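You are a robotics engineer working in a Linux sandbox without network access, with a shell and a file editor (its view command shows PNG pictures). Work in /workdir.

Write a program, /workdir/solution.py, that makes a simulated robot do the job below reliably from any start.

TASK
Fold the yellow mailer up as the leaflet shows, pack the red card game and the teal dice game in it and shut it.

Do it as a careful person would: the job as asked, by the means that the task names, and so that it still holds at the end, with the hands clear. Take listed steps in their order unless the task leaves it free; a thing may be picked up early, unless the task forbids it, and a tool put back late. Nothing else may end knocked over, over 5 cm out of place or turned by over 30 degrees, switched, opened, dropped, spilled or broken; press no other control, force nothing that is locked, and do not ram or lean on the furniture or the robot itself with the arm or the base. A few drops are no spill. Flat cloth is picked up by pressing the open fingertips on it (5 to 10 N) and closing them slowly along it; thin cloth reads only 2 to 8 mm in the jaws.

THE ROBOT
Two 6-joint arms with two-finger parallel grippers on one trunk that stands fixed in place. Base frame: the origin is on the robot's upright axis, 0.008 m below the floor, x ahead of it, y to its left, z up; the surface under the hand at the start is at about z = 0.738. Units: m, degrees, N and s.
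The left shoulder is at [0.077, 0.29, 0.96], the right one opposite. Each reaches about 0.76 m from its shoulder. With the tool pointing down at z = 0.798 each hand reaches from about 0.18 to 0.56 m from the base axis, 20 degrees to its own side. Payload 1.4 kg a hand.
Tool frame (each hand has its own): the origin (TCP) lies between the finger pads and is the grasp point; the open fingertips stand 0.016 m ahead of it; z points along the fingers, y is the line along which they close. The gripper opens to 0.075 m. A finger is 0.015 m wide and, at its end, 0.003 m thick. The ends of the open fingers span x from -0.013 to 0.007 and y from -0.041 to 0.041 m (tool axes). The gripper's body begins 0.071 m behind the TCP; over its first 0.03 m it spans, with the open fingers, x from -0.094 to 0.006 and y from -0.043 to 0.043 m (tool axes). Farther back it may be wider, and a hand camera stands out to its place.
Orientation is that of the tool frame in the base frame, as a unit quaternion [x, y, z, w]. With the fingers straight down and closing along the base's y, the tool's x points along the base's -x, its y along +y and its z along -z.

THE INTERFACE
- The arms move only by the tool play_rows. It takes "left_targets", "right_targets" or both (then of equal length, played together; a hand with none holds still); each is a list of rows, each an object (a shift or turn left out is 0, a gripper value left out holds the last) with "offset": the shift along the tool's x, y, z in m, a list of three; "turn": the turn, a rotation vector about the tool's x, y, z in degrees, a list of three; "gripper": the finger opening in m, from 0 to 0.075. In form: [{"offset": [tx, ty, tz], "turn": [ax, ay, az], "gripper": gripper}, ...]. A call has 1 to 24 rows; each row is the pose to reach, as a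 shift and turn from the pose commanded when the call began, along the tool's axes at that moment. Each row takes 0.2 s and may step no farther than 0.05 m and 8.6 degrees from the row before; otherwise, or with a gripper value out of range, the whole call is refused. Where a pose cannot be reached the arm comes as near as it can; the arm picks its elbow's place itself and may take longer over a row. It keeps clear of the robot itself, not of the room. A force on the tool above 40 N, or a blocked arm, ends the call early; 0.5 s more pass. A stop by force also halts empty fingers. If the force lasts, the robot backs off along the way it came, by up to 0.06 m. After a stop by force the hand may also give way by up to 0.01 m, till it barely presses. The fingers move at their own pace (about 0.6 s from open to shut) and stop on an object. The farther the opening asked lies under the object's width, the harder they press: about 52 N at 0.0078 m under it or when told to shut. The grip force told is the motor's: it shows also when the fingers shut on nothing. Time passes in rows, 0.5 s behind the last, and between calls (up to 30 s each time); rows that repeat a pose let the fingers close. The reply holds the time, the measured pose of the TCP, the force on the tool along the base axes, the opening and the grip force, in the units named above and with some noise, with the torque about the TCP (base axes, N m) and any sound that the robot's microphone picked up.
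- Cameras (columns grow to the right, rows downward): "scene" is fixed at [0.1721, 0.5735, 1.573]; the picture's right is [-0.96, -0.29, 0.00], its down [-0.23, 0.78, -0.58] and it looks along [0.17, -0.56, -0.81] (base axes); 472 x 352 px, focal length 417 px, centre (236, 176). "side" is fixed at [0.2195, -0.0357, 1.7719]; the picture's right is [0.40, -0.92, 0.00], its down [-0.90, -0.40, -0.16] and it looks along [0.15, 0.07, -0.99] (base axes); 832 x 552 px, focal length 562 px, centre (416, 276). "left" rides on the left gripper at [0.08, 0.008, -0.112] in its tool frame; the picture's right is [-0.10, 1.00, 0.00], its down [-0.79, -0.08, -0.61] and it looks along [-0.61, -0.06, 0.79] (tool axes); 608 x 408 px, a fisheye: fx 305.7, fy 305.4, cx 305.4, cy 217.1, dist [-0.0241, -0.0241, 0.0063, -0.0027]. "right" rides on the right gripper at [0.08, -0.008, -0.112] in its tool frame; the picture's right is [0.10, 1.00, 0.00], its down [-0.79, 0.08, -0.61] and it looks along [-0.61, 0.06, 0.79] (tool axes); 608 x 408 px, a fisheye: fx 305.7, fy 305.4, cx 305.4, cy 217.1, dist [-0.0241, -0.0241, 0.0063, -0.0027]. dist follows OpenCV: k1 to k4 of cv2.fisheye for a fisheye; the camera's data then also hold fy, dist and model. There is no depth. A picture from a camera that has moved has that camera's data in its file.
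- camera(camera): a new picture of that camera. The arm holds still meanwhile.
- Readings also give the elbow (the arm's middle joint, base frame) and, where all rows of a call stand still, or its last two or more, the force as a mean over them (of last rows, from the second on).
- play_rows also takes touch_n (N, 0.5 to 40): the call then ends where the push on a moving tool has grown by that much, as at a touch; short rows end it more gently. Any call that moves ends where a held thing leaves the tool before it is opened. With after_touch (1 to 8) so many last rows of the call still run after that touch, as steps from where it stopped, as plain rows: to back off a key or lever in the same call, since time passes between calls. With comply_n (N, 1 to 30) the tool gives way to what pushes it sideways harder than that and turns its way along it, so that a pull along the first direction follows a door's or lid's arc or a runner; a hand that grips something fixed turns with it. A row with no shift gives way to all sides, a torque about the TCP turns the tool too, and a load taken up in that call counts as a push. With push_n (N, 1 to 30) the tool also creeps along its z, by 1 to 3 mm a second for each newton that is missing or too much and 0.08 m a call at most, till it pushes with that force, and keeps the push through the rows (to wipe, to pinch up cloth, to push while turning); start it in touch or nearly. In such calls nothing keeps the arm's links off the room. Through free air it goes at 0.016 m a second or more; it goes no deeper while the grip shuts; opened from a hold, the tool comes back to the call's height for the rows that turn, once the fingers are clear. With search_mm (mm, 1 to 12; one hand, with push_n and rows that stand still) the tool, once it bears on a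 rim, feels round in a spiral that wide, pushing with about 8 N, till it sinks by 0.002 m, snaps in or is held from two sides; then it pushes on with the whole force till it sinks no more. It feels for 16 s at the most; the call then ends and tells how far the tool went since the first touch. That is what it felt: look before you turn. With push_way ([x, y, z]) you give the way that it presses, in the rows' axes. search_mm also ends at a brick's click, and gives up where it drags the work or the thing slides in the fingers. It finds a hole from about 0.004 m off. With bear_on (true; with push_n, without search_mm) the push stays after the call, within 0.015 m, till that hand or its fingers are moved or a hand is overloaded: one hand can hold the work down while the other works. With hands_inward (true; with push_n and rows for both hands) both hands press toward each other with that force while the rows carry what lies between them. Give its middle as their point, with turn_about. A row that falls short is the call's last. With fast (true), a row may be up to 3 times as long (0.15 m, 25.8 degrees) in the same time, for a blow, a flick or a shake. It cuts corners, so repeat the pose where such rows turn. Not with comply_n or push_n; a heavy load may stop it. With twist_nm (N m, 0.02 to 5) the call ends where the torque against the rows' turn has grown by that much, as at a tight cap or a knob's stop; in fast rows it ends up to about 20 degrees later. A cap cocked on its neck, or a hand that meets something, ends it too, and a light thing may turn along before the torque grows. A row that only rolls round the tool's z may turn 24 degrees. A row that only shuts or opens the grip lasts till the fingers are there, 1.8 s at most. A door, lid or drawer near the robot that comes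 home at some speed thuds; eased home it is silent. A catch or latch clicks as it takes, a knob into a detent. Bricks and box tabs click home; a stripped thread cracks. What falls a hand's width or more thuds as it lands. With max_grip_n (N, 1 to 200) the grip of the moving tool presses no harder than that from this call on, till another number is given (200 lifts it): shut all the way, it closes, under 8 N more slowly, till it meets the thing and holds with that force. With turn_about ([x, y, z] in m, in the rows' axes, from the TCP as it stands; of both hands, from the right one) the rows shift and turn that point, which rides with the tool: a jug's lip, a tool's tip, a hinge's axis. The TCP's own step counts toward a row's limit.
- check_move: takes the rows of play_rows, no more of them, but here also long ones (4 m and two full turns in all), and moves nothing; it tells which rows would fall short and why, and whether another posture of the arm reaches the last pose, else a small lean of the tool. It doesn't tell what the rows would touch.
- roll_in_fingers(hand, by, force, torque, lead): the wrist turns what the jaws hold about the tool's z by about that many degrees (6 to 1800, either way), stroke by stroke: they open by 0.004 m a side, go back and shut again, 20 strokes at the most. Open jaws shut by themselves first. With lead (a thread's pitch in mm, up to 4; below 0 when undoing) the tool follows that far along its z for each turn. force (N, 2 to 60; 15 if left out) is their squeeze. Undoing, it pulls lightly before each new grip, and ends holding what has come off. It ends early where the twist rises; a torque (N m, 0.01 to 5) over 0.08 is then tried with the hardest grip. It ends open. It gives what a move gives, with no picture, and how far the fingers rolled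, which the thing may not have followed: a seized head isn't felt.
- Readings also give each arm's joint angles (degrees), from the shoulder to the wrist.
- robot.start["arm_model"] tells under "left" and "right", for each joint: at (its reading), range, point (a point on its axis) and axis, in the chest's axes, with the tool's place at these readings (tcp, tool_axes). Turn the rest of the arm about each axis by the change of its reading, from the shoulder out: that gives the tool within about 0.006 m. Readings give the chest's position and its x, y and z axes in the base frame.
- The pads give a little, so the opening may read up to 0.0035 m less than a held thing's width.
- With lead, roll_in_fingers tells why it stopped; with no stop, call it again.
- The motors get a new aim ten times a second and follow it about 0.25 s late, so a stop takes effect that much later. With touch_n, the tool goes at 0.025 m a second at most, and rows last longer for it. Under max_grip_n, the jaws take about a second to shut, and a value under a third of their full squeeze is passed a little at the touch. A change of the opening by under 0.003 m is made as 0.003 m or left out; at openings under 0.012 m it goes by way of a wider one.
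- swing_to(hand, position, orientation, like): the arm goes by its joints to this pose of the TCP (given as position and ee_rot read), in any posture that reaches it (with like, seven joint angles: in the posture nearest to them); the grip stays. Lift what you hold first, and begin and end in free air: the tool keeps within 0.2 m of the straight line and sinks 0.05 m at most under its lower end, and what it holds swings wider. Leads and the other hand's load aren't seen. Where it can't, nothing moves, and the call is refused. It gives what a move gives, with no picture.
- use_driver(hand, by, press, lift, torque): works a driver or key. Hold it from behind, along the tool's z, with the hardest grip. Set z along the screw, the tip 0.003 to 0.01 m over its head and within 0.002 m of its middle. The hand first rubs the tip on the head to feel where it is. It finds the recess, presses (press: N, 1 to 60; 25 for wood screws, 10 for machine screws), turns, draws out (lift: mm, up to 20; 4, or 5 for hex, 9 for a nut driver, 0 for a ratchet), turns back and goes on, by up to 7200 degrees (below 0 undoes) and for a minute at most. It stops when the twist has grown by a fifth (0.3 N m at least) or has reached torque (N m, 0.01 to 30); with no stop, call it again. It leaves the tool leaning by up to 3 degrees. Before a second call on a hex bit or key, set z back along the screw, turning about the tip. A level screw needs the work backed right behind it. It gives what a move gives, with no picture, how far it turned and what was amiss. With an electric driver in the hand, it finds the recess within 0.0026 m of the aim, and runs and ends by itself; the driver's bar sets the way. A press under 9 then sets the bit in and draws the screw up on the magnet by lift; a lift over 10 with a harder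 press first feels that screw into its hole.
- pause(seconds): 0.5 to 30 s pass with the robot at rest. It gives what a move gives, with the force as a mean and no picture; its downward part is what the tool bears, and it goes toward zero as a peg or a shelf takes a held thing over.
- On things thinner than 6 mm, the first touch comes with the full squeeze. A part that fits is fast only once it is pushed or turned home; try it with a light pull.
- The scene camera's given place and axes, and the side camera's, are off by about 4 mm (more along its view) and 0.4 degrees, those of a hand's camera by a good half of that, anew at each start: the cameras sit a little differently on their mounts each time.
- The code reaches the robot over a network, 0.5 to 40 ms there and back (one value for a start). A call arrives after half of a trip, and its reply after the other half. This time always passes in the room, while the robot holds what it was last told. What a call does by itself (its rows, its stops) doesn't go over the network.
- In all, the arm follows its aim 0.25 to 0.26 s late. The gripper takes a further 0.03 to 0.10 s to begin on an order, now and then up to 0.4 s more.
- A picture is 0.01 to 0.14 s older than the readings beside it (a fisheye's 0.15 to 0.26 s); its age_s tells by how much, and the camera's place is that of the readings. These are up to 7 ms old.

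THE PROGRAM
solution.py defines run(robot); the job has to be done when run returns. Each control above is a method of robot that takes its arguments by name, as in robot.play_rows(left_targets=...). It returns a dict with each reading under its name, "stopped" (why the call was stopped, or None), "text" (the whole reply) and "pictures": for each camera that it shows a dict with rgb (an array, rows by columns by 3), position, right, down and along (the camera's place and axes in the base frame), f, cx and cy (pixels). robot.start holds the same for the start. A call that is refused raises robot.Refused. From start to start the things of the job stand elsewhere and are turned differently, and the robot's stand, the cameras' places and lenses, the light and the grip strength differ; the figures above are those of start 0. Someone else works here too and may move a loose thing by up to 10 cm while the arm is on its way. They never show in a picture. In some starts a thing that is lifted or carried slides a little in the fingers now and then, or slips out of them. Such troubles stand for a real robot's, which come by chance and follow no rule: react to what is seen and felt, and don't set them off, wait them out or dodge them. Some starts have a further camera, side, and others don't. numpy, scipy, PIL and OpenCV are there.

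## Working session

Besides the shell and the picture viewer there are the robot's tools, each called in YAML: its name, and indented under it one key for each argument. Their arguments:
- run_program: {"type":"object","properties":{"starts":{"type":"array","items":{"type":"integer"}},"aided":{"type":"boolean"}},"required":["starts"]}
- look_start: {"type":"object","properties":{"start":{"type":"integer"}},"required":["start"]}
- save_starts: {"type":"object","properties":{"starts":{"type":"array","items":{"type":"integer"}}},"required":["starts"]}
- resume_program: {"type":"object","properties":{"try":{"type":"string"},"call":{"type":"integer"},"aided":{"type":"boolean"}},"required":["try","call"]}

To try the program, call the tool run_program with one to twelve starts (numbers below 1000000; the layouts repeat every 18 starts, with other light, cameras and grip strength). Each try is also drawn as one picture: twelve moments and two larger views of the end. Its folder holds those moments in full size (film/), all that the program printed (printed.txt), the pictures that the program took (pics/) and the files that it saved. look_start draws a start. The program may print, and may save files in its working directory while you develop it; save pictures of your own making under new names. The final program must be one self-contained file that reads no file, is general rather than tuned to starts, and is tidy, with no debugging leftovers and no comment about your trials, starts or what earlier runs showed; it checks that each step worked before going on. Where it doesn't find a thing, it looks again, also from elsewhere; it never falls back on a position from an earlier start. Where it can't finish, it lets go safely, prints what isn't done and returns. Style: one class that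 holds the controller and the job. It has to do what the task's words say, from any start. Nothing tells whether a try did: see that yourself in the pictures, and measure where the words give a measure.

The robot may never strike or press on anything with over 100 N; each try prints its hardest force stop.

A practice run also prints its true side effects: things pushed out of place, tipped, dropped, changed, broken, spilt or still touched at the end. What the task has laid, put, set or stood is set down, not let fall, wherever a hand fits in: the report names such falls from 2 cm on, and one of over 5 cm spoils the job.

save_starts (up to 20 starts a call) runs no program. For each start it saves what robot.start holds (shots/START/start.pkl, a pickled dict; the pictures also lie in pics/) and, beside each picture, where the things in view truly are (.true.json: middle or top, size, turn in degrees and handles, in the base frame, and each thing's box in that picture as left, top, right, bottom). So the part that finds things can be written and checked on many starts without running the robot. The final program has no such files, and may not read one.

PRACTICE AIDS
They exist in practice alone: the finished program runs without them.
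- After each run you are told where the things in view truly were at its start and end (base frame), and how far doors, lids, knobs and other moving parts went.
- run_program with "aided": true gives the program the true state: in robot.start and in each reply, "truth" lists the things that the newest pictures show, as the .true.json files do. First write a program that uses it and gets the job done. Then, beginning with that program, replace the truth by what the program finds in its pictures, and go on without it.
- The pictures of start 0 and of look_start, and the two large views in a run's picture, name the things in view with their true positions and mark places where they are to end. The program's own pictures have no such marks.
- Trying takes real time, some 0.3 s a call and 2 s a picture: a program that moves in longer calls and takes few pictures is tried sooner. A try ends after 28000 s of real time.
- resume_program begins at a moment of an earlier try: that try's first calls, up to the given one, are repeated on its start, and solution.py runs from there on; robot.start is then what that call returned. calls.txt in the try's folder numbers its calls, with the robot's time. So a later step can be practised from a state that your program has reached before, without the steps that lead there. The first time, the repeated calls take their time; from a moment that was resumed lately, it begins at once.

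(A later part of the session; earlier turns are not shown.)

```bash
cd /workdir && ls && wc -l src/*.py && cat src/p1_head.py
```

```text
base0.py
build.py
cal1.pkl
cal1.py
cal2.pkl
cal2.py
cal3.py
cal4.py
core.py
d.sh
d1.py
d2.py
dry.py
e1.py
e10.py
e11.py
e12.py
e13.py
e14.py
e2.py
e3.py
e4.py
e5.py
e6.py
e7.py
e8.py
e9.py
ed.py
fake.py
fr.py
k1.py
k2.py
kin0.py
lag.py
last.sh
lg.sh
lib_dev.py
mont.py
offl.py
opt.py
pairs.py
pics
rec.pkl
runs
seq.py
seq2.py
sh.sh
shots
show.sh
solution.py
src
src_059
start0
t.py
t1.py
t2.pkl
t2.py
t3.py
t4.py
t5.py
t6.py
t7.py
t8.py
t9.py
tr.py
v
  105 src/dev.py
  337 src/p1_head.py
  234 src/p2_ctl.py
  330 src/p3_vis.py
  465 src/p4_job.py
 1471 total
"""Fold a roll-end mailer from its flat blank, pack two games into it and shut it.

Lengths are in mm and angles in degrees. The mailer's frame sits on the table under the middle of
its floor: u runs toward the lid, v to the left, w up. A waypoint of a hand is written for the left
hand and mirrored for the right one, so that positive v always means the hand's own side.
"""
import contextlib
import re

import cv2
import numpy as np
from scipy.ndimage import map_coordinates
from scipy.optimize import least_squares
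from scipy.spatial.transform import Rotation

X, Y, Z = np.eye(3)
LEFT, RIGHT = 1, -1
HAND = {LEFT: 'left', RIGHT: 'right'}
DOWN = np.diag([-1.0, 1.0, -1.0])
FINGERTIP = 16.0
OPEN = 75.0
JOINT_RANGE = np.array([[-148, -88, 2, -88, 2, -118], [173, 118, 175, 88, 178, 118]], float)
JOINT_LAG = np.array([0.25, 0.82, 0.47, 0.44, 0.53, 0.43])
JOINT_STIFFNESS = np.array([72, 72, 72, 10, 12, 12.0])  # N m per radian
FLEX = 0.09  # how much the links bend, unseen, for each degree that a joint gives way
TABLE_GUESS = 730.0

# Errors of an arm: six joint offsets, shift of its base, sag of shoulder and wrist, seat of its camera.
ARM_ERROR = np.r_[np.zeros(9), 1.2, 8.5, np.zeros(6)]
ARM_SPREAD = np.r_[1.5, 1.5, 1.5, 3, 3, 3, 12, 6, 6, 1.0, 3.0, 3, 3, 3, 0.3, 0.3, 0.3]
VIEW_SLACK = np.r_[1.5, 1.5, 1.5, 0.3, 0.3, 0.3]  # what is left of them in a hand camera's pose after calibration

GAMES = {'red': (88.0, 52.0, 22.0), 'teal': (80.0, 50.0, 24.0)}
CUBE = np.array([(x, y, z) for x in (-0.5, 0.5) for y in (-0.5, 0.5) for z in (-0.5, 0.5)])
CARD = 3.0
HALF_DEPTH, HALF_WIDTH, HEIGHT = 64.0, 93.5, 60.5
EAR_HINGE, EAR_TIP, SIDE_TIP, WING_HINGE, LID_LENGTH = 90.0, 148.5, 215.0, 82.0, 125.5
LATCHED = {'outer': 90, 'top': 82, 'inner': 98, 'front ear': 90, 'back ear': 90}
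# A point and the axis of each crease of the lid, when that stands upright on the finished tray.
LID_CREASE = np.array([HALF_DEPTH, 0, HEIGHT]), -Y
WING_CREASE = np.array([HALF_DEPTH, WING_HINGE, 0]), Z
TUCK_CREASE = np.array([HALF_DEPTH, 0, HEIGHT + LID_LENGTH]), -Y


def both_sides(half):
    return half + [(u, -v) for u, v in reversed(half)]


def blank_panels():
    """Each panel of the flat blank: its parent, a point of its crease, the way it extends, its outline."""
    panels = {
        'floor': (None, (0, 0), (1, 0), both_sides([(-64, 93.5), (64, 93.5)])),
        'front': ('floor', (-64, 0), (-1, 0), both_sides([(-64, 90), (-123, 90), (-123, 10), (-114, 4)])),
        'back': ('floor', (64, 0), (1, 0), both_sides([(64, 90), (123.5, 90)])),
        'lid': ('back', (123.5, 0), (1, 0), both_sides([(123.5, 82), (249, 82)])),
        'tuck': ('lid', (249, 0), (1, 0), both_sides([(249, 78), (281, 78), (295, 72), (301, 58)])),
    }
    ear = [(67, 90), (67, 144), (71, 148.5), (106, 148.5), (119, 123), (121, 90)]
    tab = [(62, 159), (59.5, 215), (46, 215), (45, 218), (23, 218), (22, 215)]
    wing = [(126, 82), (128, 92), (133, 101), (142, 110), (156, 120), (178, 131.5), (225, 131.5), (241.5, 82)]
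    for side in HAND:
        for name, parent, crease, outline in (
                ('outer', 'floor', 93.5, [(-66, 93.5), (66, 93.5), (66, 152.5), (-66, 152.5)]),
                ('top', ('outer', side), 152.5, [(-62, 152.5), (62, 152.5), (62, 159), (-62, 159)]),
                ('inner', ('top', side), 159, tab + [(-u, v) for u, v in reversed(tab)]),
                ('front ear', 'front', 90, [(-u, v) for u, v in ear]),
                ('back ear', 'back', 90, ear),
                ('wing', 'lid', 82, wing)):
            panels[name, side] = (parent, (0, side * crease), (0, side), [(u, side * v) for u, v in outline])
    return panels


PANELS = blank_panels()
NAMES = list(PANELS)
# The mailer's state is x, y, table height, yaw and then the fold angle of each panel; FOLD indexes these.
FOLD = {name: 3 + i for i, name in enumerate(NAMES) if i}


def blank_chart():
    """Which panel lies at each half millimetre of the flat blank (-1 for none)."""
    chart = np.full((1280, 1280), -1, np.int32)
    for i, (_, _, _, outline) in enumerate(PANELS.values()):
        cv2.fillPoly(chart, [np.round(np.array(outline)[:, ::-1] * 2 + 640).astype(np.int32)], i)
    return chart


def blank_rims(spacing=5.0):
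    """Samples along the rims of all panels: panel number, place and outward direction in the flat blank."""
    samples = []
    for i, (_, _, _, outline) in enumerate(PANELS.values()):
        corners = np.c_[outline, np.full(len(outline), CARD / 2)]
        following = np.roll(corners, -1, 0)
        winding = np.sign(np.cross(corners, following)[:, 2].sum())
        for a, b in zip(corners, following):
            count = int(np.linalg.norm(b - a) / spacing)
            outward = winding * np.cross(unit(b - a), Z)
            samples += [(i, a + (b - a) * (k + 0.5) / count, outward) for k in range(count)]
    return [np.array(column) for column in zip(*samples)]


def hangs_on(name, crease):
    return name == crease or (name is not None and hangs_on(PANELS[name][0], crease))


def unit(vector):
    return vector / (np.linalg.norm(vector, axis=-1, keepdims=True) + 1e-12)


def turn(axis, angle=1.0):
    return cv2.Rodrigues(np.radians(angle) * np.asarray(axis, float))[0]


def pose(axes=np.eye(3), origin=(0, 0, 0)):
    matrix = np.eye(4)
    matrix[:3, :3], matrix[:3, 3] = axes, origin
    return matrix


def carry(matrix, points):
    return np.asarray(points, float) @ matrix[:3, :3].T + matrix[:3, 3]


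def nudged(matrix, change):
    """The pose shifted by change[:3] and turned about its own origin by change[3:], along the base axes."""
    return pose(turn(change[3:]) @ matrix[:3, :3], matrix[:3, 3] + change[:3])


def difference(a, b):
    return np.r_[a[:3, 3] - b[:3, 3], Rotation.from_matrix(a[:3, :3] @ b[:3, :3].T).as_rotvec(degrees=True)]


def polar(radius, angle):
    return radius * np.cos(np.radians(angle)), radius * np.sin(np.radians(angle))


CHART = blank_chart()
RIM_PANEL, RIM_PLACE, RIM_OUTWARD = blank_rims()
MOVED_BY = np.array([[hangs_on(name, crease) for crease in NAMES] for name in NAMES])


def mailer_frame(state):
    return pose(turn(Z, state[3]), state[:3])


def panel_poses(state):
    """The pose that takes each panel from the flat blank to the base frame, and its crease's point and axis."""
    poses, pivots, axes = [mailer_frame(state)], [state[:3]], [Z]
    for name in NAMES[1:]:
        parent, point, way, _ = PANELS[name]
        above, pivot, axis = poses[NAMES.index(parent)], np.r_[point, CARD / 2], np.r_[way[1], -way[0], 0]
        bend = turn(axis, state[FOLD[name]])
        poses.append(above @ pose(bend, pivot - bend @ pivot))
        pivots.append(carry(above, pivot))
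        axes.append(above[:3, :3] @ axis)
    return np.array(poses), np.array(pivots), np.array(axes)


def first_hit(poses, eye, rays):
    """For each ray from the eye, the nearest panel that it meets (-1 for none) and how far away."""
    start = np.einsum('pji,pj->pi', poses[:, :3, :3], eye - poses[:, :3, 3])[:, None]
    way = rays @ poses[:, :3, :3]
    reach = (CARD / 2 - start[..., 2]) / (way[..., 2] + 1e-12)
    cell = np.clip((start[..., :2] + reach[..., None] * way[..., :2]) * 2 + 640.5, 0, 1279).astype(int)
    met = (CHART[cell[..., 0], cell[..., 1]] == np.arange(len(poses))[:, None]) & (reach > 0)
    reach = np.where(met, reach, 1e6)
    return np.where(met.any(0), reach.argmin(0), -1), reach.min(0)


def arm_chain(side, joints):
    """The tool's pose at these joint angles, and the places of shoulder, elbow and both wrist joints."""
    axes = turn(Z, -side * joints[0])
    places = [np.array([60.0, 300.0 * side, 960.0]) + axes @ [20, 0, 0]]
    for angle, link in ((joints[1], [0, 0, 264]), (joints[2] - 90, [245, 0, 60]), (joints[3], [74, 0, 0])):
        axes = axes @ turn(Y, angle)
        places.append(places[-1] + axes @ link)
    axes = axes @ turn(Z, side * (joints[4] - 90)) @ turn(X, -side * joints[5]) @ turn(Y, 90)
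    return pose(axes, places[-1] + axes @ [44, 0, 166.4]), places


def arm_joints(side, tool):
    """The joint angles that put the tool at this pose, whatever their ranges."""
    axes = tool[:3, :3]
    wrist = carry(tool, [-44, 0, -166.4]) - [60, 300 * side, 960]
    heading = np.degrees(np.arctan2(wrist[1], wrist[0]))
    plane = turn(Z, heading)
    along = plane.T @ axes[:, 2]
    yaw, pitch = np.degrees([np.arcsin(np.clip(along[1], -1, 1)), np.arctan2(-along[2], along[0])])
    hand = plane @ turn(Y, pitch)
    rest = (hand @ turn(Z, yaw)).T @ axes @ turn(Y, -90)
    out, _, up = plane.T @ (wrist - hand @ [74, 0, 0]) - [20, 0, 0]
    upper, fore, span = 264.0, np.hypot(245, 60), np.hypot(out, up)
    lift = np.arccos(np.clip((upper ** 2 + span ** 2 - fore ** 2) / (2 * upper * span), -1, 1))
    bend = np.arccos(np.clip((upper ** 2 + fore ** 2 - span ** 2) / (2 * upper * fore), -1, 1))
    shoulder = 90 - np.degrees(np.arctan2(up, out) + lift)
    elbow = 180 - np.degrees(bend - np.arctan2(60, 245))
    roll = np.degrees(np.arctan2(rest[2, 1], rest[1, 1]))
    return np.array([-side * heading, shoulder, elbow, pitch - shoulder - elbow + 90, 90 + side * yaw, -side * roll])


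def joint_errors(joints, error):
    """How far each joint truly stands beyond its reading: an offset, and sag under the hand's weight."""
    upper, fore, hand = np.radians(np.cumsum(joints[1:4]) - [0, 90, 90])
    overhang = (0.074 + 0.03 * np.sin(np.radians(joints[4]))) * np.cos(hand)
    stretch = 0.264 * np.sin(upper) + 0.25 * np.cos(fore) + overhang
    return error[:6] + [0, error[9] * (stretch - 0.35), 0, error[10] * (overhang - 0.05), 0, 0]


def true_tool(side, joints, error):
    return pose(origin=error[6:9]) @ arm_chain(side, joints + joint_errors(joints, error))[0]


def joints_for(side, tool, error):
    """The readings at which the tool truly has this pose."""
    true = arm_joints(side, pose(origin=-error[6:9]) @ tool)
    return true - joint_errors(true - error[:6], error)


def joints_in_range(side, tool, error, pad):
    """Joint readings for this pose of the tool; where it is out of reach, only the fingertip keeps its place."""
    low, high = JOINT_RANGE[0] + [2, 2, 28, 4, 3, 2], JOINT_RANGE[1] - [2, 2, 2, 4, 2, 2]
    joints, tip = joints_for(side, tool, error), [0, side * pad, FINGERTIP]
    for _ in range(6 * np.any((joints < low) | (joints > high))):
        joints = np.clip(joints, low, high)
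        moves = levers(side, joints, pad) * ((joints > low) & (joints < high))[:, None]
        missing = (carry(tool, tip) - carry(true_tool(side, joints, error), tip)) / 1000
        joints += np.degrees(moves @ np.linalg.solve(moves.T @ moves + 0.03 ** 2 * np.eye(3), missing))
    return np.clip(joints, low, high)


def levers(side, joints, pad):
    """How far a fingertip, pad mm out from the tool's middle, moves (m) for a radian of each joint."""
    tips = [carry(arm_chain(side, joints + step)[0], [0, side * pad, FINGERTIP]) for step in np.eye(7, 6) * 0.01]
    return np.degrees(np.array(tips[:6]) - tips[6]) / 10


def hand_parts(side, gap):
    """The corners of the convex parts of a hand in its tool frame: fingers, rail, motor and camera."""
    def block(xs, ys, zs):
        return np.array([(x, y, z) for x in xs for y in ys for z in zs], float)

    levels = ((16, -5, 3), (-6, -27, 6.5), (-45, -92, 20), (-58, -92, 22))
    parts = [np.vstack([block((6, back), (jaw * gap / 2, jaw * (gap / 2 + thick)), [z]) for z, back, thick in pair])
             for jaw in (1, -1) for pair in zip(levels, levels[1:])]
    return parts + [block((-94, 6), (-43, 43), (-58, -80)), block((-72, -16), (-28, 28), (-80, -195)),
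                    block((64, 98), (side * 7 - 17, side * 7 + 17), (-104, -136))]


def project(view, points):
    """The pixels (column, row) at which a camera sees these points of the base frame."""
    lens = view['lens']
    x, y, z = np.moveaxis((points - view['pose'][:3, 3]) @ view['pose'][:3, :3], -1, 0)
    if lens.get('model') == 'fisheye':
        radius = np.hypot(x, y) + 1e-9
        angle = np.minimum(np.arctan2(radius, z), 1.5)
        scale = angle * np.polyval(np.r_[np.asarray(lens['dist'])[::-1], 1], angle ** 2) / radius
    else:
        scale = 1 / np.maximum(z, 1.0)
    return np.stack([lens['cx'] + lens['f'] * scale * x, lens['cy'] + lens.get('fy', lens['f']) * scale * y], -1)


def sample(image, pixels, outside=0.0):
    return map_coordinates(image, [pixels[..., 1], pixels[..., 0]], order=1, cval=outside)


def ramp(value, low, high):
    return np.clip((value - low) / (high - low), 0, 1)


def blend(value, table):
    """Interpolate between the rows of a table that is keyed by value."""
    return np.array([np.interp(value, list(table), column) for column in zip(*table.values())])


def at(u, v, w, tilt=0.0, pitch=0.0, yaw=0.0, gap=0.0, finger=0.0, force=(0, 0, 0)):
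    """A waypoint: where a fingertip is in the mailer's frame, how the hand is held and what it pushes with (N).

    tilt leans the hand out to its own side, pitch leans it back toward the robot, and yaw swings its
    camera from the robot's side outward. finger picks the pad that is meant: +1 the outer one (the far
    one at yaw 90), -1 the other one, 0 the middle between them.
    """
    return np.array([u, v, w, tilt, pitch, yaw, gap, finger, *force], float)


def pushing(u=0.0, v=0.0, w=0.0):
    return at(0, 0, 0, force=(u, v, w))


def unloaded(point):
    return np.r_[point[:8], 0, 0, 0]


def tool_at(side, frame, point):
    u, v, w, tilt, pitch, yaw, gap, finger = point[:8]
    axes = turn(X, -side * tilt) @ turn(Y, -pitch) @ turn(Z, -side * yaw) @ DOWN
    return frame @ pose(axes, [u, side * v, w] - axes @ [0, side * finger * gap / 2, FINGERTIP])


def standing(point):
    """The waypoint raised so that its height is that of the fingertips' lowest corner."""
    corners = carry(tool_at(LEFT, np.eye(4), point), np.vstack(hand_parts(LEFT, point[6])[:6]))
    return point + at(0, 0, point[2] - corners[:, 2].min())


def waypoint_of(side, frame, tool, gap, finger=0.0, force=(0, 0, 0)):
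    local = np.linalg.inv(frame) @ tool
    u, v, w = carry(local, [0, side * finger * gap / 2, FINGERTIP])
    tilt, pitch, yaw = Rotation.from_matrix(local[:3, :3] @ DOWN).as_euler('XYZ', degrees=True)
    return at(u, side * v, w, -side * tilt, -pitch, -side * yaw, gap, finger, force)


def turned(point, pivot, axis, angle, share=1.0):
    """A waypoint and its force carried round an axis; the hand turns along by this share of the angle."""
    bend = turn(axis, angle)
    axes = turn(axis, share * angle) @ tool_at(LEFT, np.eye(4), point)[:3, :3]
    held = waypoint_of(LEFT, np.eye(4), pose(axes), 0)[3:6]
    return np.r_[pivot + bend @ (point[:3] - pivot), held, point[6:8], bend @ point[8:]]


def swung(point, crease, angle, share=0.0):
    """A waypoint carried round a crease of the flat blank."""
    _, place, way, _ = PANELS[crease if crease in PANELS else (crease, LEFT)]
    return turned(point, np.r_[place, CARD / 2], [way[1], -way[0], 0], angle, share)


def withdrawn(point, distance, gap=None):
    """The waypoint drawn back along the fingers, without its force."""
    back = unloaded(point) - at(*distance * tool_at(LEFT, np.eye(4), point)[:3, 2])
    return back if gap is None else np.r_[back[:6], gap, back[7:]]


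def viewpoint(eye, subject):
    """The waypoint that puts a hand's camera at eye, with the subject just above the open fingers."""
    u, v, w = np.subtract(subject, eye)
    axes = turn(Z, np.degrees(np.arctan2(v, u))) @ turn(Y, 22 - np.degrees(np.arctan2(np.hypot(u, v), -w))) @ DOWN
    return waypoint_of(LEFT, np.eye(4), pose(axes, eye - axes @ [80, 7, -112]), OPEN)
```

```bash
cd /workdir && cat src/p2_ctl.py
```

```text
class MailerJob:
    """Controller, perception and the steps of the job."""

    def __init__(self, robot):
        self.robot = robot
        self.reading = robot.start
        self.error = {side: ARM_ERROR.copy() for side in HAND}
        self.lag = {side: np.array([-JOINT_LAG, JOINT_LAG]) for side in HAND}
        self.heading = {side: np.zeros(6) for side in HAND}
        self.command = {side: self.read_tool(side) for side in HAND}
        self.aim = {side: self.read_joints(side) for side in HAND}
        self.gap = {side: OPEN for side in HAND}
        self.gripping = set()
        self.clicks = 0
        self.games = {}
        self.packed = set()
        self.ahead = None
        self.pin = None
        self.pad = {side: 0.0 for side in HAND}
        self.force = {side: np.zeros(3) for side in HAND}
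        self.strain = {side: np.zeros(6) for side in HAND}
        self.state = np.r_[0, 0, TABLE_GUESS, np.zeros(len(NAMES))]

    # ---- Readings and motion

    @property
    def frame(self):
        return mailer_frame(self.state)

    def angle(self, name, side=None):
        return self.state[FOLD[(name, side) if side else name]]

    def read_tool(self, side):
        axes = Rotation.from_quat(self.reading[HAND[side] + '_ee_rot']).as_matrix()
        return pose(axes, 1000 * np.asarray(self.reading[HAND[side] + '_position']))

    def read_joints(self, side):
        return arm_joints(side, self.read_tool(side))

    def read_gap(self, side):
        return 1000 * self.reading[HAND[side] + '_width']

    def give(self, side):
        """How far each joint is held back from its command by more than its own friction."""
        return arm_joints(side, self.command[side]) - self.read_joints(side) - self.friction(side)

    def friction(self, side):
        share = (self.heading[side] + 1) / 2
        return (1 - share) * self.lag[side][0] + share * self.lag[side][1]

    def tool(self, side):
        return true_tool(side, self.read_joints(side) - FLEX * self.give(side), self.error[side])

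    def where(self, side, finger=0.0):
        """The waypoint at which a hand truly is."""
        return waypoint_of(side, self.frame, self.tool(side), self.read_gap(side), finger)

    def target(self, side, finger=0.0):
        """The waypoint to which a hand was last sent."""
        tool = true_tool(side, self.aim[side], self.error[side])
        return waypoint_of(side, self.frame, tool, self.gap[side], finger, self.force[side])

    def felt(self, side):
        """The force with which a hand pushes, along its waypoint's axes, from how far its joints give way."""
        give = self.give(side)
        doubt = 0.3 + 0.1 * np.abs(give)
        yielding = np.degrees(levers(side, self.read_joints(side), self.pad[side]) / JOINT_STIFFNESS[:, None])
        force = np.linalg.lstsq(yielding / doubt[:, None], give / doubt, rcond=None)[0]
        return force @ self.frame[:3, :3] * [1, side, 1]

    def swing(self, side, point):
        """Go to a waypoint in free air by an absolute command, after which the commanded pose is known."""
        self.aim[side] = joints_for(side, tool_at(side, self.frame, point), self.error[side])
        tool = self.command[side] = arm_chain(side, self.aim[side])[0]
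        self.heading[side] = np.zeros(6)
        self.reading = self.robot.swing_to(hand=HAND[side], position=(tool[:3, 3] / 1000).tolist(),
                                           orientation=Rotation.from_matrix(tool[:3, :3]).as_quat().tolist())

    def go(self, paths, step=25.0, **options):
        """Lead the hands through their waypoints together, by at most step mm a row."""
        count = max(map(len, paths.values()))
        paths = {side: np.array([self.target(side, path[0][7]), *path, *[path[-1]] * (count - len(path))])
                 for side, path in paths.items()}
        rows = {side: [] for side in paths}
        for leg in np.diff(list(paths.values()), axis=1).swapaxes(0, 1):
            length = np.linalg.norm(leg[:, :3], axis=1) + np.abs(leg[:, 6]) / 2 + 2 * np.linalg.norm(leg[:, 8:], axis=1)
            count = int(max(length.max() / step, np.linalg.norm(leg[:, 3:6], axis=1).max() / 6)) + 1
            for change, (side, path) in zip(leg, paths.items()):
                start = rows[side][-1] if rows[side] else path[0]
                rows[side] += [start + change * (k + 1) / count for k in range(count)]
        return self.play({side: [self.lead(side, row) for row in rows[side]] for side in rows}, **options)

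    def lead(self, side, point):
        """The command for a waypoint: each soft joint is sent on by what the push and its friction hold it back."""
        self.pad[side] = point[6] * point[7] / 2
        joints = joints_in_range(side, tool_at(side, self.frame, point), self.error[side], self.pad[side])
        force = self.frame[:3, :3] @ (point[8:] * [1, side, 1])
        strain = (1 + FLEX) * np.degrees(levers(side, joints, self.pad[side]) @ force / JOINT_STIFFNESS)
        change = joints + strain - self.aim[side] - self.strain[side]
        self.heading[side] = np.clip(self.heading[side] + change / 0.12, -1, 1)
        self.aim[side], self.strain[side], self.gap[side], self.force[side] = joints, strain, point[6], point[8:]
        joints = joints + strain + self.friction(side)
        return arm_chain(side, np.clip(joints, JOINT_RANGE[0] + 1, JOINT_RANGE[1] - 1))[0], point[6]

    def play(self, plan, tries=8, **options):
        """Send lists of (pose, gap) to the arms. A stop because card has slid out of the jaws is passed over."""
        rows = {side: [(self.command[side], None)] for side in plan}
        for entries in zip(*plan.values()):
            steps = [difference(tool, rows[side][-1][0]) for side, (tool, _) in zip(plan, entries)]
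            count = int(max(max(np.linalg.norm(s[:3]) / 48, np.linalg.norm(s[3:]) / 8.4) for s in steps)) + 1
            for side, step, (_, gap) in zip(plan, steps, entries):
                start = rows[side][-1][0]
                rows[side] += [(nudged(start, step * (k + 1) / count), gap) for k in range(count)]
        total = max(map(len, rows.values()))
        for first in range(1, total, 24):
            targets = {}
            for side in plan:
                back = np.linalg.inv(self.command[side])
                steps = [(difference(back @ tool, np.eye(4)), gap) for tool, gap in rows[side][first:first + 24]]
                targets[HAND[side] + '_targets'] = [
                    {'offset': (s[:3] / 1000).tolist(), 'turn': s[3:].tolist(),
                     'gripper': 0.0 if side in self.gripping else float(np.clip(gap, 0, OPEN)) / 1000}
                    for s, gap in steps]
                self.command[side] = rows[side][first + len(steps) - 1][0]
            self.reading = self.robot.play_rows(**targets, **options)
            self.clicks += str(self.reading.get('heard')).count('click')
            stopped = self.reading['stopped']
            if stopped:
                row = first + int(re.search(r'row (\d+)', stopped + ' row 1')[1]) - 1
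                left = {side: [(self.command[side], self.gap[side])] * (total - row) for side in HAND}
                left.update({side: rows[side][row:] for side in plan})
                self.command = {side: self.read_tool(side) for side in HAND}
                if 'left the tool' in stopped and tries:
                    return self.play(left, tries - 1, **options)
            if stopped or 'out of reach' in self.reading['text']:
                raise RuntimeError('a move ended early')

    def wait(self, seconds):
        self.reading = self.robot.pause(seconds=seconds)

    def grip(self, force, *sides):
        """Shut the fingers with this force, and keep them pressing until let_go."""
        self.gripping |= set(sides)
        self.play({side: [(self.command[side], 0.0)] * 4 for side in sides}, max_grip_n=force)
        self.gap.update({side: self.read_gap(side) for side in sides})

    def jaws(self, gap, *sides):
        """Move only the fingers."""
        self.gripping -= set(sides)
        self.gap.update(dict.fromkeys(sides, gap))
        self.play({side: [(self.command[side], gap)] * 3 for side in sides}, max_grip_n=200)

    def learn_lag(self, side, trust):
        """After a move through free air, note by how much each joint has stayed behind its command."""
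        behind = np.clip(arm_joints(side, self.command[side]) - self.read_joints(side), -2.5, 2.5)
        for way, lag in zip((-1, 1), self.lag[side]):
            lag += trust * (behind - lag) * (way * self.heading[side] > 0.9)

    def settle(self, *sides, within=1.2):
        """In free air, creep up on the last waypoint until the fingertips are there."""
        for _ in range(3):
            plan = {}
            for side in sides:
                if np.linalg.norm((self.where(side) - self.target(side))[:3]) > within:
                    self.learn_lag(side, 0.8)
                    missing = self.aim[side] - self.read_joints(side)
                    self.heading[side] = np.where(np.abs(missing) > 0.08, np.sign(missing), self.heading[side])
                    plan[side] = [self.lead(side, self.target(side))]
            if not plan:
                break
            self.play(plan)

    def bend(self, side, path, first, last, back=None, stride=12.0, dwell=0.0):
        """Push a panel along path(angle), a stride at a time, harder while the finger lags; then ease it back.

        Gives False if the finger stalls or comes off the path.
        """
        angles = np.linspace(first, last, 150)
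        points = np.array([path(angle) for angle in angles])
        along = np.r_[0, np.cumsum(np.linalg.norm(np.diff(points[:, :3], axis=0), axis=1))]
        ways, push, done, stalls = unit(np.gradient(points[:, :3], axis=0)), 0.0, 0.0, 0
        while done < along[-1] - 2 and stalls < 6:
            goal = np.abs(along - done - stride).argmin()
            self.go({side: [points[goal] + pushing(*push * ways[goal])]}, step=7)
            offsets = self.where(side, points[goal, 7])[:3] - points[:, :3]
            nearest = np.linalg.norm(offsets, axis=1).argmin()
            reached = along[nearest] + offsets[nearest] @ ways[nearest]
            if np.linalg.norm(np.cross(offsets[nearest], ways[nearest])) > 18:
                break
            push = np.clip(push + 0.1 * (along[goal] - reached) + 0.3 * stalls, -4, 5)
            done, stalls = max(done, reached), (stalls + 1) * (reached < done + 1)
        if dwell:
            self.wait(dwell)
        if back is not None:
            retreat = np.linspace(angles[nearest], min(back, (first + angles[nearest]) / 2), 7)
            self.go({side: [unloaded(path(angle)) for angle in retreat]}, step=15)
        return done > along[-1] - 6

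    def steer(self, side, path):
        """Keep a fingertip on its waypoints against a load that isn't known well. Gives False if it strays."""
        extra = np.zeros(3)
        for point in path:
            self.go({side: [point + pushing(*extra)]}, step=8)
            missing = (point - self.where(side, point[7]))[:3]
            extra = np.clip(extra + 0.11 * missing, -4, 4)
            if np.linalg.norm(missing) > 20:
                return False
        return True

    def land(self, points):
        """Lower fingertips gently onto their waypoints, and only then press."""
        self.go({side: [unloaded(point) + at(0, 0, 35)] for side, point in points.items()})
        self.go({side: [unloaded(point) + at(0, 0, 7)] for side, point in points.items()}, step=9)
        self.settle(*points, within=2.5)
        self.go({side: [unloaded(point), point] for side, point in points.items()}, step=8)

    def rise(self, *sides, height=40.0):
        """Stop pushing and lift the fingertips straight up."""
        here = {side: unloaded(self.target(side)) for side in sides}
        self.go({side: [point, point + at(0, 0, height)] for side, point in here.items()}, step=15)

    def hover(self, points, height=90.0):
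        self.go({side: [np.r_[point[:2], height, unloaded(point)[3:]]] for side, point in points.items()})

    def back_off(self):
        """After a step has gone wrong: stop pushing, let go, draw the fingers out and fix the commanded poses anew."""
        for side in sorted(HAND, key=lambda one: -self.force[one][2]):
            here = self.where(side)
            out = withdrawn(here, 70 * (here[2] < 230), min(here[6] + 25 * (side in self.gripping), OPEN))
            for move in (lambda: self.go({side: [here]}), lambda: self.jaws(out[6], side),
                         lambda: self.go({side: [out]}, step=12), lambda: self.swing(side, self.target(side))):
                with contextlib.suppress(RuntimeError, self.robot.Refused):
                    move()
```

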